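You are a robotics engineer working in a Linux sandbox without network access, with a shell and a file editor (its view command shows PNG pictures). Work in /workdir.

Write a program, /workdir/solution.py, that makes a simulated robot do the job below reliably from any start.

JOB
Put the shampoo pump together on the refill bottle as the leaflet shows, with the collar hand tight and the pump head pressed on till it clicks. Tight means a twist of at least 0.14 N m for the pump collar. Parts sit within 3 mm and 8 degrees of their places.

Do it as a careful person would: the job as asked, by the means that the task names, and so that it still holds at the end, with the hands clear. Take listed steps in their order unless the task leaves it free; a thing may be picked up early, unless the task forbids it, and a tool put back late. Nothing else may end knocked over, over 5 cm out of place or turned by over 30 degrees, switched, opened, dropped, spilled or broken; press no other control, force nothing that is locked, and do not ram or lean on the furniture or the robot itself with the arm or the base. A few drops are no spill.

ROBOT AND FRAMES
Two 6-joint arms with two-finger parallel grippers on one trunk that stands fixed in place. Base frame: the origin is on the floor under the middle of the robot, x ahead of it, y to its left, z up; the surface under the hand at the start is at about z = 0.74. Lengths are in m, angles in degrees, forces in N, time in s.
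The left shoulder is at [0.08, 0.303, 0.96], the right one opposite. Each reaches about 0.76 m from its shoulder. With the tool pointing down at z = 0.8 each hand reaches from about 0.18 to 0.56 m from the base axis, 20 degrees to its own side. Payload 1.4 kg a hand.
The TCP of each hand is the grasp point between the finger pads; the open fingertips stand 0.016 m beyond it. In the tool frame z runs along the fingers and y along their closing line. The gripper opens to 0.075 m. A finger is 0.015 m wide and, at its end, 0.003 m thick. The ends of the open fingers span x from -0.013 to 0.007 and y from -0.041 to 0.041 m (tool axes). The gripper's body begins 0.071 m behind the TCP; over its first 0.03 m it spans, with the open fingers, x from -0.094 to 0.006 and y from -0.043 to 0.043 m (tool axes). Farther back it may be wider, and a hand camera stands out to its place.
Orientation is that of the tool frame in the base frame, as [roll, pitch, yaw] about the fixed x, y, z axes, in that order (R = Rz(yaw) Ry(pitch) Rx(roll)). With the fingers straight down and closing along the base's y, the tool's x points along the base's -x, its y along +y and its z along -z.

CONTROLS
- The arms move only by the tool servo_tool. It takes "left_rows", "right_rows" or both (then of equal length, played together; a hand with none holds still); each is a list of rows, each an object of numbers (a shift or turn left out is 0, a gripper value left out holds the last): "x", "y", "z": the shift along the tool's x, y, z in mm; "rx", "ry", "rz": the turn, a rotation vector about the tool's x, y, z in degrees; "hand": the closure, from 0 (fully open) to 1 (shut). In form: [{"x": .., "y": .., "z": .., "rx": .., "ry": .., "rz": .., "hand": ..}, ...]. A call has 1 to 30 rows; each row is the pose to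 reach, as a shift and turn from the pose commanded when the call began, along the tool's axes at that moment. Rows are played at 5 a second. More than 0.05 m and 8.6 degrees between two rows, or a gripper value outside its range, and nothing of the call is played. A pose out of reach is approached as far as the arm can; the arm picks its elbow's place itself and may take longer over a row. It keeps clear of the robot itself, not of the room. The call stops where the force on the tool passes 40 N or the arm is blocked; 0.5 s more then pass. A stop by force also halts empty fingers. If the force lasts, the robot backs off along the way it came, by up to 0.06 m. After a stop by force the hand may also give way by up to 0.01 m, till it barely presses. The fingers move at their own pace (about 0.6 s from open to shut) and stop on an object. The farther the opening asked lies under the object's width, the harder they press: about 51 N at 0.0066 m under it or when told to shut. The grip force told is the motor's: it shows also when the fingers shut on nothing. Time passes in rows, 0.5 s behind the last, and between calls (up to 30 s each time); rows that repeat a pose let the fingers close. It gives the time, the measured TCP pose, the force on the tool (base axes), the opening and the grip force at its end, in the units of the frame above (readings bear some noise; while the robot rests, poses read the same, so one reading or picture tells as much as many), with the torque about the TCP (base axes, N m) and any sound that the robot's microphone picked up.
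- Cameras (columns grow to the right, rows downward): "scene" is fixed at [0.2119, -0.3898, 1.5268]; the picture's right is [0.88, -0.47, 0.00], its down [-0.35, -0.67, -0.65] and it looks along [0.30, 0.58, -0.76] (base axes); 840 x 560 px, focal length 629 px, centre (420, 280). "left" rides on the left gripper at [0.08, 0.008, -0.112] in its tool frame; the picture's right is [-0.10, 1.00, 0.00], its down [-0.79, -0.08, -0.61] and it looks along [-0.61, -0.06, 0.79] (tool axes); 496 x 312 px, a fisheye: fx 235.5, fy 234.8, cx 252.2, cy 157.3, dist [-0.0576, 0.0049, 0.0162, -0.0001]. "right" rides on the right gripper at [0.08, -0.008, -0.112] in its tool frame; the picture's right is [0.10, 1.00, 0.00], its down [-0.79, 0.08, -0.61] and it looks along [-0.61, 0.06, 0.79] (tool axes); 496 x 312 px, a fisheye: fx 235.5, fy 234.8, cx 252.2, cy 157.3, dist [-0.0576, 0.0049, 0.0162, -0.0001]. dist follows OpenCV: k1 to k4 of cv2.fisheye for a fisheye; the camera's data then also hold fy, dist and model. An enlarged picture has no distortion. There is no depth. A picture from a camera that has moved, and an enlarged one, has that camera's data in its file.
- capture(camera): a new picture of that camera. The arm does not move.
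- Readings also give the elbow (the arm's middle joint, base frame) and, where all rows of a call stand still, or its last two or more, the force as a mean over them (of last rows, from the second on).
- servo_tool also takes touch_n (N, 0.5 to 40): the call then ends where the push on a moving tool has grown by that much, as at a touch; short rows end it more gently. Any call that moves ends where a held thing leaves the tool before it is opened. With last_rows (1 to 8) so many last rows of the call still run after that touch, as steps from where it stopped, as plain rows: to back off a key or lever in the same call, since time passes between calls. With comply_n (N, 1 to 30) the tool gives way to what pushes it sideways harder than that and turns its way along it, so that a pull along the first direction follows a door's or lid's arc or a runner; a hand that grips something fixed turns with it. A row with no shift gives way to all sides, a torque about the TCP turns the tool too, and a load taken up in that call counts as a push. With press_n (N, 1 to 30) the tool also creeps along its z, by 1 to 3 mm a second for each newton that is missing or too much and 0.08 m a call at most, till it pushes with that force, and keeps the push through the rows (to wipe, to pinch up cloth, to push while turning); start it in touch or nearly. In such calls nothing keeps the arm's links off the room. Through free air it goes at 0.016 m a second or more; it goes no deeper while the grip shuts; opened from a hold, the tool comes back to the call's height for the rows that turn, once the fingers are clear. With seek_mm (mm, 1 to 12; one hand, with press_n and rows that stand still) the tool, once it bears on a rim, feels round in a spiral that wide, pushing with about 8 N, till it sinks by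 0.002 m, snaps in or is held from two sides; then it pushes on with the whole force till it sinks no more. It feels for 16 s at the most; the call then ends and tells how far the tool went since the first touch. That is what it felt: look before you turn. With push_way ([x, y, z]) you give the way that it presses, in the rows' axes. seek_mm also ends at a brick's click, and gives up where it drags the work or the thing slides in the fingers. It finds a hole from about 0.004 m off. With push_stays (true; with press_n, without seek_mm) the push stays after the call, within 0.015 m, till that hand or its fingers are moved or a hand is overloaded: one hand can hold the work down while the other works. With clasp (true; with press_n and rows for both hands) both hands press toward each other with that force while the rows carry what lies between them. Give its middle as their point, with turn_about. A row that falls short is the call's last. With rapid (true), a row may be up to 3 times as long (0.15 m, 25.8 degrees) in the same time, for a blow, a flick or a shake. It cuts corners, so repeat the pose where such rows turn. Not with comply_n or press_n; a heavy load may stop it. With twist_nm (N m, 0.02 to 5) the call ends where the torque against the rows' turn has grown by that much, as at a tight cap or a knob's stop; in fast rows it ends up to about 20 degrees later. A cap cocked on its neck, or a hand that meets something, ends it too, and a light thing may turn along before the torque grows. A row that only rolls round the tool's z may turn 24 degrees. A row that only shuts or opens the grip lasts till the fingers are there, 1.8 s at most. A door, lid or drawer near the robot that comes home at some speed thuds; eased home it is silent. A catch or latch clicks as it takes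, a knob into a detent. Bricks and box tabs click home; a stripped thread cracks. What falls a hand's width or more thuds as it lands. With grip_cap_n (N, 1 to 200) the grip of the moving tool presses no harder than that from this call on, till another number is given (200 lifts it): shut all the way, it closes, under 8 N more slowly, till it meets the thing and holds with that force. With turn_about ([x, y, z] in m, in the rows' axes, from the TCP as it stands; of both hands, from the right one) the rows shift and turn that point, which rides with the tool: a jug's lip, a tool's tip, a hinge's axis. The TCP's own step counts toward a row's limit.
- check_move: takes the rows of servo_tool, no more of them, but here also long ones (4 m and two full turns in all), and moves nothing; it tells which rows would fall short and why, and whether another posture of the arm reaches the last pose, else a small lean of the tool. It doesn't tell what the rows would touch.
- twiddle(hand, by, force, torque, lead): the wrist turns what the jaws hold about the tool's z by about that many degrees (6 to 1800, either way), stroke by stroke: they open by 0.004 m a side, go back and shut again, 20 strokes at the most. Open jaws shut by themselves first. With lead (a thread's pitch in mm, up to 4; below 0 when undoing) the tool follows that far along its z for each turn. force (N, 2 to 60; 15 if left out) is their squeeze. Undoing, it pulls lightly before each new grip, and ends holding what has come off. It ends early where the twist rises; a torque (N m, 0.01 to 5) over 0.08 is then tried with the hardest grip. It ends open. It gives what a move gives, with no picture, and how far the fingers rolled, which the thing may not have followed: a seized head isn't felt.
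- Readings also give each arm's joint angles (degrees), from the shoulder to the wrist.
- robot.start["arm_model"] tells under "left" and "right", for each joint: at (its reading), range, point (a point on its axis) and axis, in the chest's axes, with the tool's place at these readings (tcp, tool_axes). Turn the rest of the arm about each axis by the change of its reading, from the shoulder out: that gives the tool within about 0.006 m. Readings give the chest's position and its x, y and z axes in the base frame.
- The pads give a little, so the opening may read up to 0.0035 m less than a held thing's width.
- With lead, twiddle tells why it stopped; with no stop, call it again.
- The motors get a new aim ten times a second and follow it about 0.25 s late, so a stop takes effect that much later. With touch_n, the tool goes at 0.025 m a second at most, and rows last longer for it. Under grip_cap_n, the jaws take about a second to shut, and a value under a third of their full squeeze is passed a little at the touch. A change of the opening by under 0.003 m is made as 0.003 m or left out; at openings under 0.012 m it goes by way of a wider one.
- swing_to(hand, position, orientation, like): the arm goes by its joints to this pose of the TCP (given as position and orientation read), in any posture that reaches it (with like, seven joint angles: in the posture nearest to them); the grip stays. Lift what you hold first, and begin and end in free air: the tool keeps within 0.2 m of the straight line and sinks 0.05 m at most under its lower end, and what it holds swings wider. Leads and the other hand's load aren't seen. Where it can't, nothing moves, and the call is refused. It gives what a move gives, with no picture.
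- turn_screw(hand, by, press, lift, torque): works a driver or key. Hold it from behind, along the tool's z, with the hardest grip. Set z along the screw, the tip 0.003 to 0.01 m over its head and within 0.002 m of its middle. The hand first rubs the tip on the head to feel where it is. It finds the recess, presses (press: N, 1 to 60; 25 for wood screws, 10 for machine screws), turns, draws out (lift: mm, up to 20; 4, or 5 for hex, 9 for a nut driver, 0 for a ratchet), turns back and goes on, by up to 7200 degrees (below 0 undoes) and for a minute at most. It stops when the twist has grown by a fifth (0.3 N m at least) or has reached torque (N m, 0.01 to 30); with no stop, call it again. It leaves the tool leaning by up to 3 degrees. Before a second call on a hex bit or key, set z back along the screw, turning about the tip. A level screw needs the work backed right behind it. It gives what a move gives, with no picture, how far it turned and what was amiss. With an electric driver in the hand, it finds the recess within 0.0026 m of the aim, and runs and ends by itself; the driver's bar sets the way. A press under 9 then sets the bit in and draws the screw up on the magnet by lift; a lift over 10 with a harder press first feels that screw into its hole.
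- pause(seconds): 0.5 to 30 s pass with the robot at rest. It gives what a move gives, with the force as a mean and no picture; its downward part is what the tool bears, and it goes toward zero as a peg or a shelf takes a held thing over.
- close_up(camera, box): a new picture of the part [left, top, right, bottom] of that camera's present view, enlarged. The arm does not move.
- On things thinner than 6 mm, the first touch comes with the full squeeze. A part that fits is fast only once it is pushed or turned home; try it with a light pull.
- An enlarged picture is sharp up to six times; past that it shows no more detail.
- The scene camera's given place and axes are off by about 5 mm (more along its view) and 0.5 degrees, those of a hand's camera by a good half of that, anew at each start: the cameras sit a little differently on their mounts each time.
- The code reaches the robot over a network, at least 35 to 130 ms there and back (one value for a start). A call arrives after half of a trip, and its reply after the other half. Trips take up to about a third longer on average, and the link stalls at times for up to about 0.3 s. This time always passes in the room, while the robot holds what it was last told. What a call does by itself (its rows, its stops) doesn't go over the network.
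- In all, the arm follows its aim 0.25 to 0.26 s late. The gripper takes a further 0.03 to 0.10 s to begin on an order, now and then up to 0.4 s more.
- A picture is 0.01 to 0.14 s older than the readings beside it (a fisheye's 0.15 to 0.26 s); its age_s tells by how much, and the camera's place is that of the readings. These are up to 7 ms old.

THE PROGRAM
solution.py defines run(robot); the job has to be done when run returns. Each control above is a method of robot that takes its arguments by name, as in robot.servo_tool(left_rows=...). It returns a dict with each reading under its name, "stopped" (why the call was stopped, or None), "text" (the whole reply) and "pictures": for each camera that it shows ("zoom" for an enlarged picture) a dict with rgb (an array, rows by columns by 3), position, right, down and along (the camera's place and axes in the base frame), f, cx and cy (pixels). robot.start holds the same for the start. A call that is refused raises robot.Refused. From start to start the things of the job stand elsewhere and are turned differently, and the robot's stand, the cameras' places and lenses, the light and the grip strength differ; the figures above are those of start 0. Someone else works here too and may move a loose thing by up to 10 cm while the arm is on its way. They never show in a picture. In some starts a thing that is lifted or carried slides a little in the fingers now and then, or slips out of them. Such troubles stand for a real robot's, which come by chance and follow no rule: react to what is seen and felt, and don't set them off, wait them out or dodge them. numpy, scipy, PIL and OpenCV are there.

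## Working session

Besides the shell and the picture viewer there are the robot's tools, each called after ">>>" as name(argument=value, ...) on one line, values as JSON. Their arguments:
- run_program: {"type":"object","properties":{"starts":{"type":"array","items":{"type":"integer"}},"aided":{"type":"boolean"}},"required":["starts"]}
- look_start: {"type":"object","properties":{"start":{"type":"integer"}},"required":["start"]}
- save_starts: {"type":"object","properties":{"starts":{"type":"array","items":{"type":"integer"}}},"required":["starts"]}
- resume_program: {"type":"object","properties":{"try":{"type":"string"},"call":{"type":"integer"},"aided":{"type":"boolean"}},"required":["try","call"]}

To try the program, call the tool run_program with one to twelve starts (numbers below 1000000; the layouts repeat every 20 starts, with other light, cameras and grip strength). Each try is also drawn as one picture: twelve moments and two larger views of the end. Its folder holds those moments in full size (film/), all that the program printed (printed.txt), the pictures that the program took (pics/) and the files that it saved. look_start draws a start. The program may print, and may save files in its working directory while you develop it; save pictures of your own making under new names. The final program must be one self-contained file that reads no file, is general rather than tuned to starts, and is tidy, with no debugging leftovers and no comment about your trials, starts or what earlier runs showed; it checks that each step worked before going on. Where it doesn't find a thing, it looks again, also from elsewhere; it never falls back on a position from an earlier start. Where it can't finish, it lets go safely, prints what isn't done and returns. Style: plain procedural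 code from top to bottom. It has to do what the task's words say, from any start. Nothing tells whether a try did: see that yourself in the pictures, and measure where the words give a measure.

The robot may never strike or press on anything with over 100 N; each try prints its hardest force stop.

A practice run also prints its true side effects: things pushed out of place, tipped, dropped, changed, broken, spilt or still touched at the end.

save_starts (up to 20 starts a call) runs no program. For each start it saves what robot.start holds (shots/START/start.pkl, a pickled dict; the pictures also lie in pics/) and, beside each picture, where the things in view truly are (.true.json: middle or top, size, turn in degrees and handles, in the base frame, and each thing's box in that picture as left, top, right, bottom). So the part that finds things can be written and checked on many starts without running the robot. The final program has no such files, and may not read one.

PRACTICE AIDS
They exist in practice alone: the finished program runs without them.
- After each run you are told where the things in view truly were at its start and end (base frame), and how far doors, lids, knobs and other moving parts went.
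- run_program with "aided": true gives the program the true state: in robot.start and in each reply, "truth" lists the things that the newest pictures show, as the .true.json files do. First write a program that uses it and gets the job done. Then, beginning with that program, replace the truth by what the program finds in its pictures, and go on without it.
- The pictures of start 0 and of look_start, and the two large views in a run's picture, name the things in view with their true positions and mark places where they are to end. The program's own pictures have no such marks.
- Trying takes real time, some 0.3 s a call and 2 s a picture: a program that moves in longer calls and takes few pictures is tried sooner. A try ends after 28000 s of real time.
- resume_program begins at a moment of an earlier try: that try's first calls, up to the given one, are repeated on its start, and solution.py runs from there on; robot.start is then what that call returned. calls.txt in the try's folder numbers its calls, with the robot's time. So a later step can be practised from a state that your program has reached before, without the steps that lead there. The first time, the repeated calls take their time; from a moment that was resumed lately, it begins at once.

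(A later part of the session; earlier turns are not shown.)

```bash
cd /workdir; cat src/l_look.py src/k_survey.py; cat dev/hook.py
```

```text
# ---------------------------------------------------------------- going places and looking at things

def travel(robot, hand, *goals):
    """Take an arm on a clear way to the first of these postures that it can get to."""
    ways = (route(hand, goal, berth) for berth in (16, 7) for goal in goals if goal is not None)
    way = next(filter(None, ways), None)
    if way is None:
        raise RuntimeError(f"the {hand} arm has no clear way")
    path = [q for a, b in itertools.pairwise([arms[hand]["q"], *way]) for q in sweep(hand, a, b)]
    if follow(robot, {hand: path})["stopped"] or abs(arms[hand]["q"] - way[-1]).max() > 6:
        log("  off", hand, arms[hand]["q"], way[-1])  # DEBUG
        raise RuntimeError(f"the {hand} arm did not get through")


def park(robot, hand):
    if abs(arms[hand]["q"] - REST).max() > 5:
        travel(robot, hand, REST)


def viewpoints(hand, target, distances, elevations, bodies):
    """Clear postures in which a hand's camera faces a target: joint angles, and where the camera then is."""
    points, found = laden(hand), []
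    for away, azimuth, elevation in itertools.product(distances, range(0, 360, 20), elevations):
        eye = target + at(rz(azimuth) @ ry(-elevation), [away, 0, 0])
        postures = [joints_for(hand, aimed(hand, eye, target, roll), 6) for roll in range(-135, 181, 45)]
        for q in sorted((q for q in postures if q is not None), key=lambda q: norm(q - REST)):
            if clearance(hand, q, points, bodies, 18) >= 18:
                found.append((q, eye))
                break
    return found


def next_view(robot, hand, options, target, eyes):
    """Go to the viewpoint that adds most to those in eyes. Options hold joint angles, eye and exposure."""
    def worth(option):
        q, eye, seen = option
        fresh = min([angle_between(eye - target, other - target) for other in eyes] + [65]) / 65
        return seen * fresh - abs(q - arms[hand]["q"]).max() / 600 - norm(eye - target) / 1000

    for q, eye, _ in sorted(options, key=worth, reverse=True)[:5]:
        if route(hand, q, 16):
            travel(robot, hand, q)
            eyes.append(eye)
            return True
    return False


def look_at(robot, hand, name, middle, radius):
    """Enlarged views from three sides of the place where a thing is sought."""
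    park(robot, OTHER[hand])
    points, others = middle + disc(min(radius / 2, 25), 0), around(name)
    elevations, options = (25, 40) if name == "bottle" else (38, 55, 72), []
    for away in (165, 240, 330):
        if len(options) < 6:
            options += [(q, eye, exposure(points, eye, others))
                        for q, eye in viewpoints(hand, middle, [away + 0.7 * radius], elevations, obstacles(hand))]
    eyes = []
    views = [close_up(robot, hand, middle, radius) for _ in range(3) if next_view(robot, hand, options, middle, eyes)]
    return [view for view in views if view]


def middle_of(name, T=None):
    return at(places[name] if T is None else T, BODIES[name]["middle"])


def set_bottle(T):
    """Enter the bottle, with all that is on it, upright at the place and turn of T."""
    T = shift(*T[:3, 3]) @ rz(heading(T[:3, 0]))
    places.update({name: T @ inv(places["bottle"]) @ places[name] for name in built[1:]}, bottle=T)


def search(robot, hand, name, middle, radius, least):
    """Look for a thing within radius of a point, and enter it where it is seen. Returns whether it is."""
    views = look_at(robot, hand, name, middle, radius)
    T, support = find(views, name, middle[:2] + [[-radius], [radius]]) if len(views) > 1 else (None, 0)
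    if support > least and name == "bottle":
        set_bottle(pose(places.get(name, T), T[:3, 3]))
    elif support > least:
        places[name] = T
    return support > least


def locate(robot, name):
    """Measure a thing from close by. Where it is not where it was, search farther and farther from there."""
    def looker(middle, turn=0):
        hands = sorted(free_hands(), key=lambda hand: -SIDE[hand] * middle[1])
        return hands[turn % len(hands)]

    near = BODIES[name]["radius"] + 25
    last = middle_of(name) if name in places else np.array([480, 300 if name in PARTS[:4] else -100, TABLE + 20])
    tiles = [np.array([x, y, last[2]]) for x in (310, 530) for y in (-300, -110, 90, 290, 470)]
    found = name in places and search(robot, looker(last), name, last, near, SEEN + 0.05)
    for turn, middle in [(0, last), (1, last), *((0, tile) for tile in sorted(tiles, key=lambda t: norm(t - last)))]:
        found = found or (search(robot, looker(middle, turn), name, middle, 140, 0.3)
                          and search(robot, looker(middle_of(name), turn), name, middle_of(name), near, SEEN))
    if not found:
        raise RuntimeError(f"the {name} is nowhere to be seen")
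    unsure.discard(name)
    report(name)  # DEBUG


def lose(name):
    """Enter a thing that is not where it was as lying somewhere about or below there."""
    T = raised(places[name], TABLE - at(places[name], BODIES[name]["skin"])[:, 2].min())
    if name == "bottle":
        set_bottle(T)
    elif name not in built:
        places[name] = T
    unsure.add(name)


def refit(robot, hand, name, doubt):
    """Correct the place of a thing that a hand is about to take, by that hand's picture."""
    middle, radius = middle_of(name), BODIES[name]["radius"] + 12
    if name == "bottle":
        middle, radius = at(places[name], 100 * UP), 60
    if in_sight(name, places[name], tool(hand) @ arms[hand]["mount"]) < 0.5:
        return
    view = close_up(robot, hand, middle, radius)
    views = [dict(view, doubt=view["doubt"] / 5)] if view else []
    poses, support, _ = fit_hard(views, {name: guess(name, places[name], doubt)}, around(name), [name], 9)
    log("refit", name, support[name], gap(places[name], poses[name]))  # DEBUG
    if support[name] < SEEN - 0.1 * (name in ("ball", "spring")):
        lose(name)
        raise RuntimeError(f"the {name} is not where it was")
    if name == "bottle":
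        set_bottle(poses[name])
    else:
        places[name] = poses[name]


def mouth(name, T=None):
    """The middle of the top of a thing."""
    return at(places[name] if T is None else T, UP * 2 * BODIES[name]["middle"][2])


def watch(robot, hand, name):
    """Take the other hand's camera to where it sees from the side how a held part goes onto the bottle."""
    watcher, target, q = OTHER[hand], mouth(SEATS[name].base), arms[hand]["q"]
    foot = at(tool(hand), arms[hand]["holds"][name][:3, 3])
    down = joints_for(hand, shift(z=TABLE + SEATS[name].drop - 10 - foot[2]) @ tool(hand), -30)
    postures = [q for q in (q, down, joints_for(hand, shift(z=45) @ tool(hand), -30)) if q is not None]
    bodies = obstacles(watcher) + [body for q in postures[1:] for body in arm_bodies(hand, q, 65)]
    screen = [body for q in postures[:2] for body in arm_bodies(hand, q, arms[hand]["opening"])]
    points, closing = np.vstack([target + disc(14, 0, count=8), target + disc(9, 12, count=8)]), tool(hand)[:3, 1]
    options = [(q, eye, exposure(points, eye, screen) * (0.1 + abs(unit(eye - target) @ closing)))
               for q, eye in viewpoints(watcher, target, (200, 260), (6, 18, 30), bodies)]
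    seen = next_view(robot, watcher, options, target, [(tool(hand) @ arms[hand]["mount"])[:3, 3]])
    log("watch", seen, len(options), arms[watcher]["q"], unit((tool(watcher) @ arms[watcher]["mount"])[:3, 3] - target) @ closing)  # DEBUG


def top_views(robot, hand, top):
    """What a hand's camera shows of the bottle from its shoulder up to a point, and the other one's if that is near."""
    bottom = at(places["bottle"], 100 * UP)
    views = [close_up(robot, eye, (bottom + top) / 2, norm(top - bottom) / 2 + 22) for eye in (hand, OTHER[hand])
             if norm((tool(eye) @ arms[eye]["mount"])[:3, 3] - bottom) < 400]
    return [view for view in views if view]


def compare(views, name, part, doubt=1.0, sure=True):
    """Fit a guess of a part together with the bottle and what is on it, and enter those where the first view has them.

    Returns the part's pose and the share of its edges that are borne out, or None if the bottle is not seen. If sure,
    the part is sought harder. The piston is fitted by itself where a part may make it lean.
    """
    views = [dict(view, doubt=view["doubt"] * np.repeat((3.5, 2) if k else 0.2, 3 if k else 6))
             for k, view in enumerate(views)]
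    loose = ["piston"] * ("piston" in built and (name == "head" or name not in places))
    if "piston" in built and not loose:
        places["piston"] = places["bottle"] @ shift(z=SEATS["piston"].height)
    guesses = {"bottle": guess("bottle", places["bottle"], np.array([2.5, 2, 0.3, 0.01]) * doubt, name, *loose)}
    if loose:
        guesses["piston"] = guess("piston", places["piston"], np.array([2.5, 2, 3, 0.01]) * doubt)
    guesses[name] = part
    poses, support, cams = fit_hard(views, guesses, around("bottle", name), ["bottle"] + [name] * sure)
    log("compare", name, support, *(gap(guesses[n][1], poses[n]) for n in guesses), "cam", *(gap(v["T"], cams[v["stand"]])[:3] for v in views[1:]))  # DEBUG
    if support["bottle"] < SEEN:
        return None
    set_bottle(shift(*mouth("bottle", poses["bottle"]) - mouth("bottle")) @ places["bottle"])
    if loose and support["piston"] > SEEN:
        places["piston"] = raised(poses["piston"], places["piston"][2, 3] - poses["piston"][2, 3])
    return poses[name], support[name]


def measure(robot, hand, name, doubt):
    """Measure a held part against what it goes onto. Returns its pose in the bottle's frame."""
    T = tool(hand) @ arms[hand]["holds"][name]
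    slack = {"ball": (1.5, 0.3, 1.5, 0.01, 0.01, 0.01), "spring": (2.5, 0.3, 2.5, 0.01, 1.8, 0.01)}
    part = BODIES[name], T, tool(hand) @ TIPS, np.array(slack.get(name, (2.5, 0.5, 2.5, 1.5, 8, 3))) * doubt
    if not (result := compare(top_views(robot, hand, mouth(name, T)), name, part, doubt, name != "ball")):
        raise RuntimeError("the bottle is not where it was")
    T, support = result
    if support < 0.3 and name != "ball":
        raise RuntimeError(f"the {name} is not seen in the hand")
    arms[hand]["holds"][name] = inv(tool(hand)) @ T
    return inv(places["bottle"]) @ T


def inspect(views, name, starts, doubt=(1.5, 3, 4, 4)):
    """Seek a part on the bottle near these poses, and enter it. All poses are in the bottle's frame; None if unseen."""
    best, least, seen = None, SEEN, False
    for start in starts:
        if result := compare(views, name, guess(name, places["bottle"] @ start, doubt), 1, name != "spring"):
            (T, support), seen = result, True
            log("inspect", name, support, inv(places["bottle"]) @ T)  # DEBUG
            if support > least:
                best, least = inv(places["bottle"]) @ T, support + 0.03
    if not seen:
        raise RuntimeError("the bottle is not where it was")
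    if best is not None:
        places[name] = places["bottle"] @ best
    return best


def check_on(robot, name, starts, good):
    """Seek a part that has been let go, from where the hands are, and from close by unless all is seen to be good."""
    top = at(places["bottle"], 180 * UP)
    hand = min(SIDE, key=lambda hand: norm(tool(hand)[:3, 3] - top))
    with contextlib.suppress(RuntimeError):
        if good(T := inspect(top_views(robot, hand, top), name, starts)):
            return T
    return inspect(look_at(robot, hand, "bottle", top - 40 * UP, 60), name, starts, (2, 6, 6, 6))


def read_label(robot):
    """Find from its label how the bottle is turned."""
    middle = at(places["bottle"], 50 * UP)
    views = [view for hand in free_hands() for view in look_at(robot, hand, "bottle", middle, 60)]
    yaw, plainness = label_yaw(views, places["bottle"]) if views else (0, 0)
    log("label", yaw, plainness, heading(places["bottle"][:3, 0])), report("bottle")  # DEBUG
    if plainness < 0.6:
        raise RuntimeError("the label is not to be seen")
    set_bottle(pose(rz(yaw), places["bottle"][:3, 3]))


# ---------------------------------------------------------------- the first look round

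# Joint angles, well above everything on the table, that show it from many sides and turn every joint.
SURVEY = np.array([[-19, 33, 71, 70, 85, -62], [-13, -11, 136, 3, 75, -51], [23, -6, 134, 6, 106, -82],
                   [14, 39, 61, 79, 96, -20], [12, 29, 77, 65, 105, 50], [5, 13, 109, 20, 58, 71],
                   [-4, -22, 139, 19, 86, -1], [24, -31, 114, 73, 117, 53], [-25, 21, 106, 82, 56, 39]], float)


def wake(robot):
    for hand in SIDE:
        picture = robot.start["pictures"][hand]
        lens = {key: picture[key] for key in ("f", "fy", "cx", "cy", "dist")} | {"size": picture["rgb"].shape[:2]}
        arms[hand] = {"base": np.eye(4), "offset": np.zeros(6), "lens": lens, "holds": {}, "shut": False,
                      "mount": inv(read_pose(robot.start, hand) @ JAWS) @ camera_pose(picture)}
    note(robot.start)
    for hand in SIDE:
        ease(robot, hand)


def look_round(robot):
    """Take both hands through the survey poses. Returns fisheye shots for calibration and enlarged views."""
    shots, views = [], []
    for step, (left, right) in enumerate([(REST, REST), *zip(SURVEY, np.roll(SURVEY, -4, 0))]):
        follow(robot, {hand: sweep(hand, arms[hand]["q"], q) for hand, q in zip(SIDE, (left, right))})
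        note(robot.pause(seconds=0.5))
        for hand, s in SIDE.items():
            rgb = robot.capture(camera=hand)["pictures"][hand]["rgb"]
            shots.append({"hand": hand, "q": arms[hand]["q"], "grey": cv2.cvtColor(rgb, cv2.COLOR_RGB2GRAY)})
            if step == 0:
                arms[hand]["table"] = np.median(tones(rgb[10:90, 150:350]), (0, 1))
                arms[hand]["mount doubt"] = 0.4 if fit_mount(robot, hand) else 3
            else:
                views += [close_up(robot, hand, [500, s * y, TABLE], 170) for y in (90, 350)]
    return shots, [view for view in views if view]


def survey(robot):
    """Look round, calibrate the arms, and enter everything that is seen in places."""
    wake(robot)
    shots, views = look_round(robot)
    spots = calibrate(shots)
    for hand, arm in arms.items():
        arm["table"] = np.median([tones(view["rgb"][::8, ::8]) for view in views if view["hand"] == hand], (0, 1, 2))
    for view in views:
        locate_view(view)["table"] = table_tones(view["rgb"], arms[view["hand"]]["table"])
    fixed.update(deck=(DECK, np.eye(4), 1.0), leaflet=find_leaflet(spots))
    find_boards(views)
    fixed["wall"] = (WALL, shift(y=np.mean([places[board][1, 3] for board in BOARDS])), 1.0)
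    for name in ("bottle", "collar", "piston", "seal", "barrel", "head", "spring", "ball"):
        T, support = find(views, name)
        if support > 0.28:
            places[name] = T
        if support < 0.65 or name == "spring" and T[2, 2] < 0.985:
            unsure.add(name)
    fixed["leaflet"] = find_leaflet(at(level(), spots))
import pickle,time,os,traceback,sys,copy,re
np.set_printoptions(precision=2,suppress=True,linewidth=200,legacy='1.25')
DEV={'calls':0,'time':0,'truth':{},'first':{},'t0':time.time(),'gauge':np.eye(4),'n':0,'dyn':[]}
NAMES={'bottle':'refill bottle','seal':'neck seal','barrel':'pump barrel','ball':'valve ball','spring':'pump spring','piston':'piston','collar':'pump collar','head':'pump head','valve board':'valve board','plunger board':'plunger board'}
START=int(re.search(r'start(\d+)',os.getcwd()).group(1)) if 'start' in os.getcwd() else 0
def fmt(a):
    if isinstance(a,float): return '%.2f'%a
    if isinstance(a,dict): return '{'+', '.join(f'{k}: {fmt(v)}' for k,v in a.items())+'}'
    if isinstance(a,(list,tuple)): return '['+', '.join(map(fmt,a))+']'
    if isinstance(a,np.ndarray) and a.shape==(4,4): return '<%s z%s y%.0f>'%(a[:3,3].round(1),a[:3,2].round(2),heading(a[:3,0]))
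    return str(a)
class Abort(Exception): pass
LIMIT={'problems':5,'time':1600}
def log(*a):
    _log(*a)
    if a and isinstance(a[0],str) and a[0]=='PROBLEM':
        DEV['problems']=DEV.get('problems',0)+1
        if DEV['problems']>=LIMIT['problems']: raise Abort('too many problems')
def _log(*a):
    with open('log.txt','a') as f: f.write('%d %.0fs '%(DEV['calls'],DEV['time'])+' '.join(map(fmt,a))+'\n')
def keep_truth(r):
    t=r.get('truth')
    if t:
        for x in (t['things'] if isinstance(t,dict) and 'things' in t else t):
            if isinstance(x,dict): DEV['truth'][x['name']]=dict(x,call=DEV['calls']);DEV['first'].setdefault(x['name'],x)
def report(*names):
    for n in names:
        t=DEV['truth'].get(NAMES[n])
        if t:
            c=np.array(t['centre'])*1e3
            log('   TRUTH',n,c,'tilt',t['tilt'],'yaw',t['yaw'],'z',np.array(t['foot_top_z'])*1e3-740,'age',DEV['calls']-t['call'],*(('err',at(inv(DEV['gauge']),middle_of(n))-c,'tilt',angle_between(places[n][:3,2],UP)) if n in places else ()),{k:v for k,v in t.items() if k not in ('name','centre','size','yaw','tilt','foot_top_z','box','call')} or '')
class Spy:
    def __init__(s,robot): s.robot=robot;s.start=robot.start;s.Refused=robot.Refused;keep_truth(robot.start)
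    def __getattr__(s,name):
        def call(**k):
            DEV['calls']+=1
            if DEV['time']>LIMIT['time']: raise Abort('too long')
            try: r=getattr(s.robot,name)(**k)
            except s.Refused as e:
                log('REFUSED',name,str(e)[:300]);raise
            DEV['time']=r.get('time',DEV['time']);keep_truth(r)
            if 'left_position' in r:
                DEV['reply']={k:v for k,v in r.items() if k not in('pictures','truth')}
                DEV['dyn'].append((DEV['calls'],name,{h:a.get('command') for h,a in arms.items()},DEV['reply']))
                other=[l for l in r['text'].split('\n') if l and not re.match(r'(left|right|time|chest)',l)]
                if other and name!='swing_to': log('   SAID',name,' | '.join(other)[:500])
            return r
        return call
def dump(name,obj):
    if isinstance(obj,dict) and 'arms' in obj: obj=dict(obj,arms={h:dict(a,passing=a.get('passing') and (a['passing'][0],tuple(a['passing'][1]))) for h,a in obj['arms'].items()})
    try:
        with open(name,'wb') as f: pickle.dump(obj,f)
    except Exception as e: _log('dump failed',name,repr(e)[:80])
def checkpoint(tag):
    dump('state_%s.pkl'%tag,dict(arms=arms,places=places,fixed=fixed,built=built,unsure=unsure,dev={k:DEV[k] for k in ('calls','time','truth','first','gauge')},extra=DEV.get('extra')))
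    log('CHECKPOINT',tag)
def restore(path):
    d=pickle.load(open(path,'rb'));arms.update({h:dict(a,passing=a.get('passing') and (a['passing'][0],Grasp(*a['passing'][1]))) for h,a in d['arms'].items()});places.update(d['places']);fixed.update(d['fixed']);built[:]=d['built'];unsure.update(d['unsure']);DEV.update(d['dev']);DEV['extra']=d['extra']
def cached(robot):
    P,A,Gg,L=pickle.load(open(f'/workdir/data/found{START}.pkl','rb'))
    wake(robot)
    for h in SIDE: arms[h].update({k:A[h][k] for k in ('base','offset','mount','table')})
    places.update(P);fixed['leaflet']=(solid('white',blocks=L[0]['pieces'],spacing=50),*L[1:]);DEV['gauge']=Gg
    fixed['wall']=(WALL,shift(y=np.mean([places[b][1,3] for b in BOARDS])),1.0)
    fixed['deck']=(DECK,np.eye(4),1.0)
    follow(robot,{h:sweep(h,arms[h]['q'],REST) for h in SIDE})
def pack(v): return {**{k:x for k,x in v.items() if k!='hands'},'rgb':cv2.imencode('.jpg',v['rgb'],[1,97])[1]}
def bodyname(b): return next((n for n in LOOKS if LOOKS[n]['edges'] is b['edges'] or BODIES[n] is b),'post' if b is POST else None)
_fit,_find=fit,find
def overlay(v,cam,things,others):
    v=dict(v,T=cam);im=v['rgb'].copy()
    for body,T in things:
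        p,t,a,free=visible_edges(v,body,T,[*v['hands'],*others,*[(b,U,0) for b,U in things if U is not T]])
        for u,f in zip(project(v,p),free): cv2.circle(im,tuple(u.round().astype(int).tolist()),1,(0,255,0) if f else (255,255,0),-1)
    return im
def keep(*a,**k):
    try: _keep(*a,**k)
    except Exception: _log('keep failed',traceback.format_exc()[-300:])
def _keep(kind,views,names,things,cams,others,**more):
    DEV['n']+=1;os.makedirs('ov',exist_ok=True);tag='ov/%04d_%s_%s'%(DEV['calls'],kind,'_'.join(map(str,names)))
    if len(views)>5 or not views: return
    cv2.imwrite(tag+'.jpg',np.hstack([overlay(v,cams.get(v['stand'],v['T']),things,others) for v in views])[...,::-1],[1,88])
    dump(tag+'.pkl',dict(views=[pack(v) for v in views],arms=arms,places=places,built=built,truth=DEV['truth'],gauge=DEV['gauge'],others=[(bodyname(b),T,m) for b,T,m in others],**more))
_fit_hard=fit_hard
def fit_hard(views,guesses,others,*a,**k):
    r=_fit_hard(views,guesses,others,*a,**k)
    if 1:
        keep('fit',views,list(guesses),[(b,r[0][n]@P) for n,g in guesses.items() for b,P in [(g[0],np.eye(4)),*g[0]['riders']]],r[2],others,guesses={n:(bodyname(g[0]),*g[1:]) for n,g in guesses.items()},result=r,sought=a[0])
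    return r
def find(views,name,*a,**k):
    DEV['finding']=True
    try: T,sup=_find(views,name,*a,**k)
    finally: DEV['finding']=False
    keep('find',views,[name],[(LOOKS[name],T)] if T is not None else [],{},around(name),args=a,result=T)
    log('found',name,T,sup)
    return T,sup
def hooked(f):
    def g(robot):
        try: f(Spy(robot))
        except Exception:
            log(traceback.format_exc());print(traceback.format_exc()[-200:])
        log('real',time.time()-DEV['t0'],'cpu',time.process_time());dump('dyn.pkl',DEV['dyn'])
    return g

def gauge():
    names=[n for n in places if NAMES[n] in DEV['truth']]
    A=np.array([np.array(DEV['truth'][NAMES[n]]['centre'])*1e3 for n in names]);B=np.array([middle_of(n) for n in names])
    ok=norm(A-B)<25;a=A[ok]-A[ok].mean(0);b=B[ok]-B[ok].mean(0);yaw=np.degrees(np.arctan2((a[:,0]*b[:,1]-a[:,1]*b[:,0]).sum(),(a[:,:2]*b[:,:2]).sum()))
    DEV['gauge']=shift(*B[ok].mean(0)[:2])@rz(yaw)@shift(*-A[ok].mean(0)[:2]);log('survey errors',dict(zip(names,at(inv(DEV['gauge']),B)-A)),'unsure',unsure)
_survey=survey
def survey(robot):
    _survey(robot)
    if DEV['truth']: gauge()
    checkpoint('survey')
```

```bash
cd /workdir; cat dev/w8.py; cat dev/fake.py; cat dev/ins.py; for s in 60 61 62 63 65 66 67 69 70 73 76 79; do echo "== $s"; grep -E "grasp head|again|straighten|press .*snap" runs/017_start$s/log.txt | cut -c1-260; done
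```

```text
from lib import *
import sys
def load(k):
    P,A,Gg,L=pickle.load(open(f'/workdir/data/found{k}.pkl','rb'))
    if k==4: P['barrel']=pickle.load(open('/workdir/data/bak/found4.pkl','rb'))[0]['barrel']
    arms.clear();places.clear();built[:]=['bottle']
    for h in SIDE: arms[h]=dict(A[h],holds={},q=REST.copy(),opening=75.)
    places.update(P);fixed['leaflet']=(solid('white',blocks=L[0]['pieces'],spacing=50),*L[1:])
    fixed['wall']=(WALL,shift(y=np.mean([places[b][1,3] for b in BOARDS])),1.0);fixed['deck']=(DECK,np.eye(4),1.0)
    truth=pickle.load(open(f'/workdir/data/survey{k}.pkl','rb'))['truth']
    return truth
if __name__=='__main__':
  for k in map(int,sys.argv[1:]):
    truth=load(k);out=[]
    goal=shift(380,0,TABLE)@rz(truth['refill bottle']['yaw'])
    v,g,_=choose_grasp('bottle',pose(places['bottle'],goal[:3,3]),0);out.append(f'bottle {v:.0f}');places['bottle']=goal
    for name in PARTS:
        G=goal@shift(z=SEATS[name].height);t=time.time()
        v,g,T=choose_grasp(name,G,.5);kind=''
        if v<-50: v,g,T,p=choose_handover(name,G,.5);kind='H'
        if v<-50: v,g,T=max(loose_grasps(name,-3.5,5),key=lambda o:o[0],default=(-99,None,None));kind='L'
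        s=f'{name} {kind}{v:.0f}'
        if g:
            s+=g.hand[0]
            if kind or v<8: s+='(c%.1f o%.0f h%.0f)'%(min(clearance(g.hand,joints_for(g.hand,backed(T@g.pose,a)),shell(g.opening,g.width),obstacles(g.hand,name)) for a in (0,12,28)),g.opening-g.width,at(g.pose,[-1,0,10])[2])
            if name=='head':
                tg=p[1] if kind=='H' else g
                s+=' f%.0f a%.0f'%(firmness(tg.hand,G@tg.pose),np.degrees(np.arccos(abs(tg.pose[0,1]))))
        out.append(s);places[name]=G if name!='collar' else goal@shift(z=TIGHT);built.append(name)
    v,g,T=choose_grasp('head',G,.5);out.append('again %.0f f%.0f'%(v,firmness(g.hand,G@g.pose)) if g else 'again NONE')
    print(k,' | '.join(out),flush=True)
"""Dry run of solution.py on a kinematic robot with perfect perception: python3 fake.py START"""
import os,sys,pickle,numpy as np
k=sys.argv[1];os.makedirs(f'/tmp/fake_start{k}',exist_ok=True);os.chdir(f'/tmp/fake_start{k}');open('log.txt','w')
exec(compile(open('/workdir/solution.py').read(),'/workdir/solution.py','exec'))
class Fake:
    class Refused(Exception): pass
    def __init__(s):
        s.start=pickle.load(open(f'/workdir/shots/{k}/start.pkl','rb'));s.T={h:read_pose(s.start,h) for h in SIDE};s.w={h:75 for h in SIDE};s.t=0
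        s.truth=list(pickle.load(open(f'/workdir/data/survey{k}.pkl','rb'))['truth'].values())
    def reply(s):
        r={'heard':'snap' if DEV.pop('snap',0) else '','stopped':None,'text':'','time':s.t,'truth':s.truth}
        for h,T in s.T.items():
            r.update({h+'_position':T[:3,3]/1e3,h+'_orientation':Rotation.from_matrix(T[:3,:3]).as_euler('xyz',degrees=True),h+'_grip_width':s.w[h]/1e3,h+'_force':[0,0,0],h+'_mean force':[0,0,0],h+'_finger_force':0,h+'_wrist_torque':[0,0,0]})
        return r
    def servo_tool(s,**k):
        for h in SIDE:
            T0=last=s.T[h];rows=k.get(h+'_rows',[]);assert len(rows)<=30
            for r in rows:
                T=T0@pose(rot([r.get(a,0) for a in('rx','ry','rz')]),[r.get(a,0) for a in 'xyz']);g=gap(last,T);assert norm(g[:3])<50 and norm(g[3:])<8.6,g;last=T
                if 'hand' in r: s.w[h]=75*(1-r['hand']) if r['hand']<1 or 'grip_cap_n' not in k else s.width
            s.T[h]=last
        s.t+=.7+.2*max(len(k.get(h+'_rows',[])) for h in SIDE);return s.reply()
    def swing_to(s,**k): return s.reply()
    def twiddle(s,**k): return s.reply()
    def pause(s,**k): return s.reply()
    def close_up(s,**k): s.t+=.1;DEV['pics']=DEV.get('pics',0)+1;return {'pictures':{'zoom':{'rgb':np.full((496,496,3),100,np.uint8),'f':900,'cx':248,'cy':248}}}
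R=Fake();PLAY*=0;DROOP*=0;STIFFNESS*=1e3
def find(views,name,*a,**kw): return places[name],1.
def fit(views,g,*a,**kw): return {n:x[1] for n,x in g.items()},{n:1. for n in g},{}
def fit_hard(views,g,others,name,*a):
    r=fit(views,g)
    if 'spring' in g and 'spring' in places and 'bottle' in g: r[1]['spring']=0
    return r[0],r[1],{v['stand']:v['T'] for v in views}
def label_yaw(v,T): return DEV['truth']['refill bottle']['yaw'],1
def report(*a): pass
_checkpoint=checkpoint
def checkpoint(t): _checkpoint(t);log('CHECK',t,'cpu',time.process_time())
def survey(robot):
    cached(robot)
    if START==4: places['barrel']=pickle.load(open('/workdir/data/bak/found4.pkl','rb'))[0]['barrel']
_reach,_stroke=reach,stroke
def reach(robot,name,grasp,*a,**kw): R.width=grasp.width;return _reach(robot,name,grasp,*a,**kw)
def stroke(robot,hand,a,b):
    R.width=45.8;_stroke(robot,hand,a,b);d=min((a-b)/120,places['collar'][2,3]-TABLE-TIGHT);places['collar']=raised(places['collar'],-d);return d<.1
_jaws=jaws
def jaws(robot,hand,o,f=0):
    if f and arms[hand]['holds']: R.width=arms[hand]['width']
    return _jaws(robot,hand,o,f)
_pressing=pressing
def pressing(hand,T,f):
    if f>22 and 'head' in arms[hand]['holds']: DEV['snap']=1
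    return _pressing(hand,T,f)
_firm=firmness
def firmness(hand,T):
    global STIFFNESS
    STIFFNESS/=1e3
    try: return _firm(hand,T)
    finally: STIFFNESS*=1e3
run(R);print(k,'sim',R.t,'calls',DEV['calls'],'pics',DEV.get('pics'),'cpu',time.process_time(),flush=True)
import re,sys,glob
run=sys.argv[1]
rows={}
for f in sorted(glob.glob(f'/workdir/runs/{run}_start*/log.txt')):
    s=re.search(r'start(\d+)',f)[1];name=None;seq=''
    for l in open(f):
        w=l.split()
        if len(w)<3: continue
        if w[2]=='compare' and name is None and seq=='w': name=w[3];seq=''
        if w[2]=='watch': seq='w';name=None
        if name:
            if w[2]=='miss': seq+='m'
            if w[2]=='lowered':
                z=float(re.search(r'<\[(.*?)\]',l)[1].split()[2]);off=re.search(r'off \[(.*?)\]',l)[1].split()
                seq+='[%.0f %.1f]'%(z,(float(off[0])**2+float(off[1])**2)**.5)
            if w[2] in('CHECKPOINT','PROBLEM'): rows.setdefault(name,[]).append(f'{s}: {seq} {"" if w[2][0]=="C" else " ".join(w[3:])}');name=None;seq=''
for n,r in rows.items(): print(n);print('   '+'\n   '.join(r))
== 60
517 827s grasp head 17.13 [right, <[ 3.8 -2.2 26.6] z[-0.3   0.17 -0.94] y-30>, 28, 44.00] None []
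547 871s press 15.87 162.79 [0.70, 0.70, 16.20] 26.50 snap
550 872s   straighten [ 1.11 -1.99 34.69] 0.18 <[  0.9   1.5 165.7] z[0. 0. 1.] y0>
553 874s   straighten [-0.71 -0.01 36.01] -0.38 <[ -0.4  -0.5 167. ] z[-0.05 -0.04  1.  ] y-0>
599 1030s again 17.17 [right, <[ 3.8 -2.2 26.6] z[-0.3   0.17 -0.94] y-30>, 28, 44.00]
609 1046s   straighten [-0.45 -3.23 33.88] 1.19 <[  2.3   0.3 164.9] z[ 0.03 -0.01  1.  ] y1>
612 1048s   straighten [-0.26  0.33 34.24] 0.10 <[ -0.8  -0.2 165.2] z[-0.06 -0.02  1.  ] y0>
== 61
597 950s grasp head 16.86 [right, <[-3.8 -2.2 26.6] z[ 0.3   0.17 -0.94] y-150>, 28, 44.00] None []
622 989s press 18.73 161.09 [2.30, 1.10, 20.90] 26.70 snap
625 991s   straighten [ 1.43 -0.13 34.51] 0.08 <[ -0.1   1.3 165.5] z[-0.01 -0.    1.  ] y0>
628 993s   straighten [ 0.15  0.27 34.  ] -0.74 <[ -0.8   0.5 165. ] z[-0.03 -0.04  1.  ] y-1>
== 62
524 937s grasp head 16.49 [right, <[ 2.4 -1.4 27.2] z[-0.15  0.09 -0.98] y-30>, 28, 44.00] None []
577 1058s grasp head 32.40 [left, <[-2.1  2.1 -6.1] z[ 0.24 -0.24  0.94] y-45>, 20.80, 36.80] [<[ 451.9   47.9 1015.3] z[ 0.25 -0.97  0.06] y9>, [right, <[-0.9 -0.5 27.5] z[ 0.  0. -1.] y-150>, 28, 44]] [5.78, 5.49, 5.49]
623 1162s press 19.61 159.32 [-1.10, 1.60, 19.40] 26.20 snap
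626 1164s   straighten [-0.51 -2.94 34.69] 0.38 <[  2.2   0.1 165.7] z[-0.  0.  1.] y0>
629 1166s   straighten [ 0.2  -0.94 34.99] 0.92 <[  0.5   0.3 165.9] z[-0.08  0.01  1.  ] y1>
== 63
504 920s grasp head 15.84 [left, <[-5.1  2.9 25.7] z[ 0.43 -0.25 -0.87] y150>, 28, 44.00] None []
529 964s press 18.58 161.50 [0.80, -1.90, 20.50] 26.50 snap
532 966s   straighten [ 1.98 -2.33 34.24] 0.17 <[  2.    1.2 165.2] z[-0.01 -0.    1.  ] y0>
535 968s   straighten [ 0.04 -0.2  34.29] 0.05 <[ -0.2   0.2 165.2] z[-0.08 -0.04  1.  ] y0>
== 65
527 897s grasp head 15.42 [right, <[ 0.7  0.2 27.5] z[-0.17 -0.04 -0.98] y-165>, 28, 44.00] None []
840 1369s press 29.81 153.66 [0.70, 0.00, 29.90] 26.50 snap
843 1371s   straighten [ 0.76 -0.72 34.74] -0.55 <[  0.1   0.6 165.7] z[ 0. -0.  1.] y-1>
846 1374s   straighten [ 0.51 -0.32 34.97] 0.66 <[ -0.3   0.5 166. ] z[-0.02 -0.02  1.  ] y1>
== 66
488 844s grasp head 3.86 [left, <[-8.  -2.1 23.2] z[ 0.74  0.2  -0.64] y-165>, 28, 35.00] None []
528 903s press 18.98 157.82 [-0.40, -0.20, 20.80] 26.90 snap
531 905s   straighten [-1.49 -0.44 34.44] 1.04 <[  0.   -1.4 165.4] z[0.   0.01 1.  ] y1>
534 907s   straighten [-0.38  0.8  34.33] -0.15 <[ -1.4  -0.8 165.3] z[-0.02  0.04  1.  ] y-0>
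== 67
532 954s grasp head 11.68 [right, <[ 6.2  3.6 24.5] z[-0.56 -0.32 -0.77] y30>, 28, 44.00] None []
559 998s press 19.27 159.03 [-0.60, 1.60, 21.30] 26.90 snap
562 999s   straighten [ 2.33 -1.18 34.05] -0.46 <[ -0.4   2.6 165. ] z[-0.  0.  1.] y-0>
565 1002s   straighten [ 0.15 -0.09 34.09] -0.01 <[ -0.7   0.5 165.1] z[-0.02 -0.07  1.  ] y-0>
== 69
572 868s grasp head 16.30 [right, <[ 2.6 -0.7 27.2] z[-0.17  0.04 -0.98] y-15>, 28, 44.00] None []
631 1001s press 26.36 157.26 [-1.60, -1.40, 25.60] 27.20 snap
634 1002s   straighten [-0.23 -3.42 36.02] -0.94 <[  2.5   0.7 167. ] z[0. 0. 1.] y-1>
    hand = take_again(robot) if (again := "head" in built) else set_on(robot, "head")
== 70
498 807s grasp head 14.77 [right, <[ 1.   0.3 27.5] z[-0. -0. -1.] y15>, 28, 44.00] None []
529 855s press 17.14 159.71 [-1.20, 0.40, 17.50] 26.90 snap
532 856s   straighten [ 1.74 -2.86 34.39] 0.12 <[  2.5  -0.2 165.4] z[0.   0.01 1.  ] y0>
535 859s   straighten [ 0.27 -0.27 35.11] 0.47 <[  0.1  -0.  166.1] z[-0.1   0.02  0.99] y0>
== 73
480 837s grasp head 16.10 [right, <[-1.  -0.3 27.5] z[ 0.  0. -1.] y-165>, 28, 44.00] None []
536 907s press 24.08 158.16 [0.50, 0.70, 24.70] 26.90 snap
539 909s   straighten [ 0.96 -2.17 34.09] 0.09 <[  1.5   0.3 165.1] z[0.   0.01 1.  ] y0>
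542 910s   straighten [ 1.07 -0.93 35.48] 0.13 <[  0.6   0.8 166.4] z[-0.05 -0.    1.  ] y0>
545 912s   straighten [-0.01  0.51 34.33] -0.02 <[ -0.9   0.2 165.3] z[-0.07 -0.02  1.  ] y-0>
== 76
518 840s grasp head 16.00 [right, <[ 2.4 -1.4 27.2] z[-0.15  0.09 -0.98] y-30>, 28, 44.00] None []
554 890s press 16.18 161.05 [-2.30, -0.20, 15.30] 26.90 snap
557 891s   straighten [ 0.68 -1.28 35.85] 0.47 <[  0.6   0.7 166.8] z[-0.01 -0.02  1.  ] y0>
560 894s   straighten [-0.21  0.13 36.61] -0.01 <[ -0.7  -0.  167.6] z[-0.05 -0.04  1.  ] y-0>
== 79
490 835s grasp head 15.92 [right, <[ 5.9 -0.  25.7] z[-0.5   0.   -0.87] y-0>, 28, 44.00] None []
522 885s press 20.80 159.62 [-0.70, 0.90, 21.60] 27.20 snap
525 886s   straighten [ 1.61 -1.52 36.07] -0.23 <[  1.2   0.7 167.1] z[ 0.02 -0.01  1.  ] y-0>
528 889s   straighten [ 0.58 -0.82 34.15] -0.02 <[  0.4   0.2 165.1] z[-0.04 -0.02  1.  ] y-0>
531 891s   straighten [ 0.05  0.49 35.73] 0.02 <[ -0.9   0.4 166.7] z[-0.06 -0.02  1.  ] y0>
```

```bash
cd /workdir; awk '$1>=527' runs/017_start65/log.txt | grep -E "miss|lowered|PROBLEM|watch|TRUTH head|creep" | cut -c1-220 | head -120
```

```text
538 932s watch True 23 [  7.66  24.58  90.18  69.38  26.11 -90.77] 0.64
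540 932s   miss [ 3.38 -4.47] over 15.23 tilt 3.47
543 935s   miss [ 0.67 -2.59] over 5.93 tilt 1.72
543 935s     creep [3, 4] [ 0.67 -2.59] [-0.34 -0.71]
544 937s     creep [3, 4] [0.56 1.16] [0.32 0.32]
545 938s     creep [3, 4] [1.42 0.9 ] [-0.41 -0.31]
546 940s     creep [3, 4] [-1.39 -0.3 ] [-0.1  -0.24]
549 941s   miss [ 2.05 -1.18] over 6.15 tilt 1.95
549 941s     creep [3, 4] [ 2.05 -1.18] [ 0.44 -0.24]
550 943s     creep [3, 4] [-0.18 -0.24] [-0.53  0.14]
551 944s     creep [3, 4] [0.29 0.87] [-0.11  0.05]
552 945s     creep [3, 4] [0.46 0.5 ] [-0.43 -0.28]
555 946s   miss [ 0.42 -0.32] over 6.46 tilt 1.56
558 950s   lowered to <[ -2.4   2.3 175.1] z[ 0.03 -0.03  1.  ] y0> off [1.19 2.33] [-1.10, -0.60, 1.20]
558 950s    TRUTH head [392. -19. 927.] tilt 4 yaw -76.00 z [173. 200.] age 0 
561 952s   miss [-0.35 -2.95] over 3.77 tilt 2.23
564 955s   miss [-0.41  0.5 ] over 10.00 tilt 0.24
567 958s   lowered to <[  1.5   0.3 174.8] z[ 0.   -0.01  1.  ] y0> off [ 0.94 -1.56] [-3.30, -1.50, 0.50]
567 958s    TRUTH head [391. -23. 927.] tilt 1 yaw -77.00 z [174. 199.] age 0 
570 961s   miss [-1.21  2.53] over 5.28 tilt 0.38
570 961s     creep [3, 4] [-1.21  2.53] [-0.52  0.08]
571 963s     creep [3, 4] [0.04 0.45] [-0.45 -0.58]
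572 964s     creep [3, 4] [-0.15  0.65] [-0.56 -0.69]
573 965s     creep [3, 4] [-0.21 -0.03] [-0.64 -0.59]
575 965s   miss [-0.13 -0.11] over 7.95 tilt 0.43
578 968s   lowered to <[ -2.8   1.5 173.6] z[0.02 0.01 1.  ] y-2> off [-1.47  2.42] [1.20, -0.30, 2.50]
578 968s    TRUTH head [390. -19. 925.] tilt 1 yaw -77.00 z [173. 198.] age 0 
581 971s   miss [-0.95 -3.26] over 4.71 tilt 2.08
581 971s     creep [3, 4] [-0.95 -3.26] [-0.35 -0.09]
582 982s     creep [3, 4] [ 0.63 -0.15] [0.39 0.64]
583 983s     creep [3, 4] [-0.5  -0.06] [-0.31  0.46]
584 984s     creep [3, 4] [-0.1  0.6] [0.34 0.37]
587 985s   miss [ 0.79 -0.13] over 6.56 tilt 2.87
590 989s   miss [ 0.11 -0.05] over 7.17 tilt 1.03
593 1001s   lowered to <[ -2.1   0.4 174.9] z[ 0.01 -0.02  1.  ] y1> off [-0.41  2.04] [-3.20, -2.40, 1.70]
593 1001s    TRUTH head [391. -20. 927.] tilt 3 yaw -75.00 z [173. 200.] age 0 
596 1004s   miss [ 0.79 -2.63] over 6.13 tilt 1.99
596 1004s     creep [3, 4] [ 0.79 -2.63] [-0.01  0.49]
597 1013s     creep [3, 4] [ 0.25 -0.01] [0.24 0.53]
599 1013s   miss [ 0.91 -0.32] over 5.03 tilt 2.17
599 1013s     creep [3, 4] [ 0.91 -0.32] [0.24 0.53]
600 1021s     creep [3, 4] [-0.77  0.08] [-0.18  0.56]
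601 1022s     creep [3, 4] [ 0.25 -0.22] [ 0.51 -0.3 ]
602 1024s     creep [3, 4] [0.54 0.8 ] [0.3 0.2]
605 1024s   miss [-0.24 -0.07] over 5.19 tilt 2.63
608 1034s   lowered to <[ -1.6   1.8 175.2] z[ 0.01 -0.04  1.  ] y2> off [2.11 2.92] [-1.70, -1.00, 2.00]
608 1034s    TRUTH head [392. -20. 927.] tilt 3 yaw -75.00 z [174. 200.] age 0 
611 1036s   miss [-0.33 -3.11] over 6.12 tilt 2.71
614 1048s   miss [-0.69  2.2 ] over 9.33 tilt 0.20
614 1048s     creep [3, 4] [-0.69  2.2 ] [ 0.43 -0.48]
615 1050s     creep [3, 4] [-2.18 -0.54] [-0.74 -0.59]
616 1051s     creep [3, 4] [ 0.12 -0.47] [ 0.17 -0.38]
617 1052s     creep [3, 4] [-0.04  0.16] [0.29 0.34]
619 1052s   miss [-0.42  1.27] over 10.90 tilt 1.41
619 1052s     creep [3, 4] [-0.42  1.27] [0.29 0.34]
620 1054s     creep [3, 4] [-0.11  0.57] [-0.35 -0.41]
621 1055s     creep [3, 4] [-0.21  0.57] [-0.36 -0.58]
622 1056s     creep [3, 4] [0.06 0.2 ] [-0.33 -0.57]
624 1056s   miss [0.03 0.1 ] over 11.37 tilt 1.84
627 1059s   lowered to <[ -3.7   0.6 173.9] z[0.03 0.03 1.  ] y-2> off [-1.26  3.36] [-4.00, -1.20, -0.50]
627 1059s    TRUTH head [390. -17. 925.] tilt 2 yaw -77.00 z [172. 199.] age 0 
630 1062s   miss [ 0.83 -4.53] over 4.83 tilt 2.90
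633 1075s   miss [-1.57  1.05] over 7.26 tilt 1.74
633 1075s     creep [3, 4] [-1.57  1.05] [-0.14  0.31]
634 1077s     creep [3, 4] [0.58 0.19] [ 0.13 -0.33]
635 1078s     creep [3, 4] [-0.69 -0.71] [ 0.13 -0.25]
636 1079s     creep [3, 4] [ 0.1  -0.46] [ 0.3  -0.25]
639 1080s   miss [-0.31  1.7 ] over 11.21 tilt 2.09
639 1080s     creep [3, 4] [-0.31  1.7 ] [0.22 0.14]
640 1082s     creep [3, 4] [-0.44 -0.21] [-0.21 -0.4 ]
641 1084s     creep [3, 4] [0.13 0.24] [ 0.2 -0.4]
643 1084s   miss [-0.12  0.63] over 11.81 tilt 1.95
646 1086s   miss [-0.99 -0.36] over 7.43 tilt 0.19
649 1090s   lowered to <[ -2.2   2.5 173.6] z[ 0.   -0.01  1.  ] y-0> off [-1.4  2.3] [0.80, 0.30, 2.00]
649 1090s    TRUTH head [391. -19. 925.] tilt 1 yaw -77.00 z [173. 198.] age 0 
650 1093s PROBLEM the head does not go in
672 1158s watch True 23 [ 68.31 -19.54 143.55   1.09 131.84  31.49] -0.70
674 1158s   miss [5.46 3.36] over 16.54 tilt 3.37
677 1161s   miss [-0.7  -0.65] over 7.34 tilt 0.50
677 1161s     creep [3, 4] [-0.7  -0.65] [-0.83 -0.44]
678 1163s     creep [3, 4] [0.35 0.81] [ 0.37 -0.23]
679 1164s     creep [3, 4] [ 0.12 -0.02] [-0.39 -0.46]
681 1164s   miss [ 0.53 -0.93] over 7.32 tilt 0.45
681 1164s     creep [3, 4] [ 0.53 -0.93] [-0.39 -0.46]
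682 1166s     creep [3, 4] [-0.42  0.41] [-0.43  0.18]
683 1167s     creep [3, 4] [-0.05 -0.05] [-0.4  -0.28]
685 1167s   miss [ 0.43 -0.61] over 7.37 tilt 0.44
688 1171s   lowered to <[ -3.6  -1.6 174.1] z[0.   0.01 1.  ] y-1> off [-0.9   0.97] [-1.00, -0.30, 2.30]
688 1171s    TRUTH head [389. -17. 925.] tilt 2 yaw -78.00 z [172. 199.] age 0 
691 1174s   miss [ 2.85 -1.35] over 3.11 tilt 1.27
694 1176s   miss [ 0.65 -1.47] over 6.53 tilt 1.17
694 1176s     creep [3, 4] [ 0.65 -1.47] [-0.49  0.14]
695 1178s     creep [3, 4] [-0.34  0.32] [0.21 0.38]
696 1180s     creep [3, 4] [-0.08  0.1 ] [ 0.18 -0.34]
698 1180s   miss [-0.3  -0.08] over 7.90 tilt 1.27
701 1183s   lowered to <[ -2.1   0.7 175.3] z[0. 0. 1.] y1> off [-0.93  0.86] [-4.10, -1.30, 1.40]
701 1183s    TRUTH head [391. -18. 926.] tilt 3 yaw -77.00 z [173. 200.] age 0 
704 1186s   miss [ 2.45 -1.25] over 4.84 tilt 0.86
704 1186s     creep [3, 4] [ 2.45 -1.25] [-0.16  0.22]
705 1188s     creep [3, 4] [0.37 0.23] [-0.44  0.41]
706 1189s     creep [3, 4] [0.29 0.19] [-0.52  0.51]
707 1190s     creep [3, 4] [0.3 0.1] [-0.63  0.51]
710 1191s   miss [-0.67  0.35] over 5.43 tilt 1.31
713 1195s   lowered to <[  0.1   3.8 175.5] z[-0.01 -0.01  1.  ] y1> off [ 3.74 -0.68] [-3.30, -1.40, 0.80]
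713 1195s    TRUTH head [394. -19. 927.] tilt 3 yaw -77.00 z [174. 200.] age 0 
716 1198s   miss [-4.79  1.42] over 4.71 tilt 1.47
719 1200s   miss [ 0.97 -0.06] over 6.95 tilt 0.43
719 1200s     creep [3, 4] [ 0.97 -0.06] [-0.47 -0.37]
720 1202s     creep [3, 4] [-0.49 -0.34] [-0.22  0.13]
721 1203s     creep [3, 4] [0.05 0.79] [0.3  0.16]
722 1204s     creep [3, 4] [-0.09 -0.6 ] [-0.13 -0.43]
725 1205s   miss [-0.67  0.17] over 6.53 tilt 0.67
728 1209s   lowered to <[ -0.2  -0.4 174.9] z[-0. -0.  1.] y-0> off [-1.55 -0.77] [-2.40, -1.90, 1.20]
728 1209s    TRUTH head [390. -20. 926.] tilt 3 yaw -78.00 z [173. 200.] age 0 
731 1212s   miss [1.9  1.18] over 7.26 tilt 0.42
731 1212s     creep [3, 4] [1.9  1.18] [-0.03  0.26]
732 1214s     creep [3, 4] [1.   0.41] [-0.53  0.23]
733 1215s     creep [3, 4] [ 0.45 -0.42] [-0.59  0.2 ]
734 1216s     creep [3, 4] [-0.18 -0.33] [-0.54  0.47]
737 1217s   miss [-1.69  0.98] over 7.51 tilt 0.75
```

```bash
cd /workdir; cat dev/dy.py; python3 dev/ins.py 017 | tail -30
```

```text
import pickle,sys,numpy as np
np.set_printoptions(precision=1,suppress=True,linewidth=200)
run,s,a,b,h=sys.argv[1:6]
for c,n,cmd,r in pickle.load(open(f'/workdir/runs/{int(run):03d}_start{s}/dyn.pkl','rb')):
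    if int(a)<=c<=int(b): print(c,n,'q',np.delete(r[h+'_joint angles'],2),'cmd',cmd[h],'p',np.array(r[h+'_position'])*1e3,'w%.1f'%(r[h+'_grip_width']*1e3),'F',r[h+'_force'],str(r['stopped'])[:40] if r['stopped'] else '')
   79: mm[130 1.0] 
collar
   60: mmmm[138 0.3]mmmm[124 1.6][117 0.6] 
   61: mmm[132 1.4]mmm[125 0.1][118 0.1] 
   62: mmmmm[136 0.8]mm[124 1.4][116 0.5] 
   63: mmmm[134 0.7]mmmm[125 1.0][117 0.5] 
   65: mmmmmm[136 1.2]mm[125 0.6][117 0.1] 
   66: mmm[134 3.2]mmmmmm[122 1.9] 
   67: mmmm[137 0.6]mm[122 1.3][116 0.2] 
   69: mmmmm[136 0.7]mmm[124 0.8][118 0.7] 
   70: mmmm[137 0.7]mmmm[125 1.2][117 0.4] 
   73: mmmmmmmm[136 0.9]mmmm[123 1.0][118 1.8] 
   76: mm[137 0.6]mm[131 1.7]mmm[125 0.3][117 0.7] 
   79: mmm[135 1.6]mmm[124 0.5][117 0.6] 
head
   60: mmm[173 0.6] the head does not sit right
   60:  
   61: mm[173 0.2] 
   62: mmm[174 0.2] 
   63: mm[174 0.6] 
   65: mmmm[175 2.6]mm[175 1.8]mm[174 2.8]mmm[175 2.1]mmm[175 3.6]mmmm[174 3.6]mmmmm[174 2.7] the head does not go in
   65: mmmm[174 1.3]mmm[175 1.3]mm[176 3.8]mmm[175 1.7]mmmmm[176 2.6]mmmm[175 1.0]mm[175 0.6] the head does not go in
   65: mmmm[174 0.8] 
   66: mmmm[174 0.4] 
   67: mm[173 0.6] 
   69: mm[175 1.9]mm[175 1.5]m[176 3.2]mmm[174 0.4] the right hand was stopped short
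   70: mmm[174 0.9] 
   73: mmm[175 2.4]mmmm[174 0.6] 
   76: mmmm[173 0.6] 
   79: mmm[173 1.0] 
```

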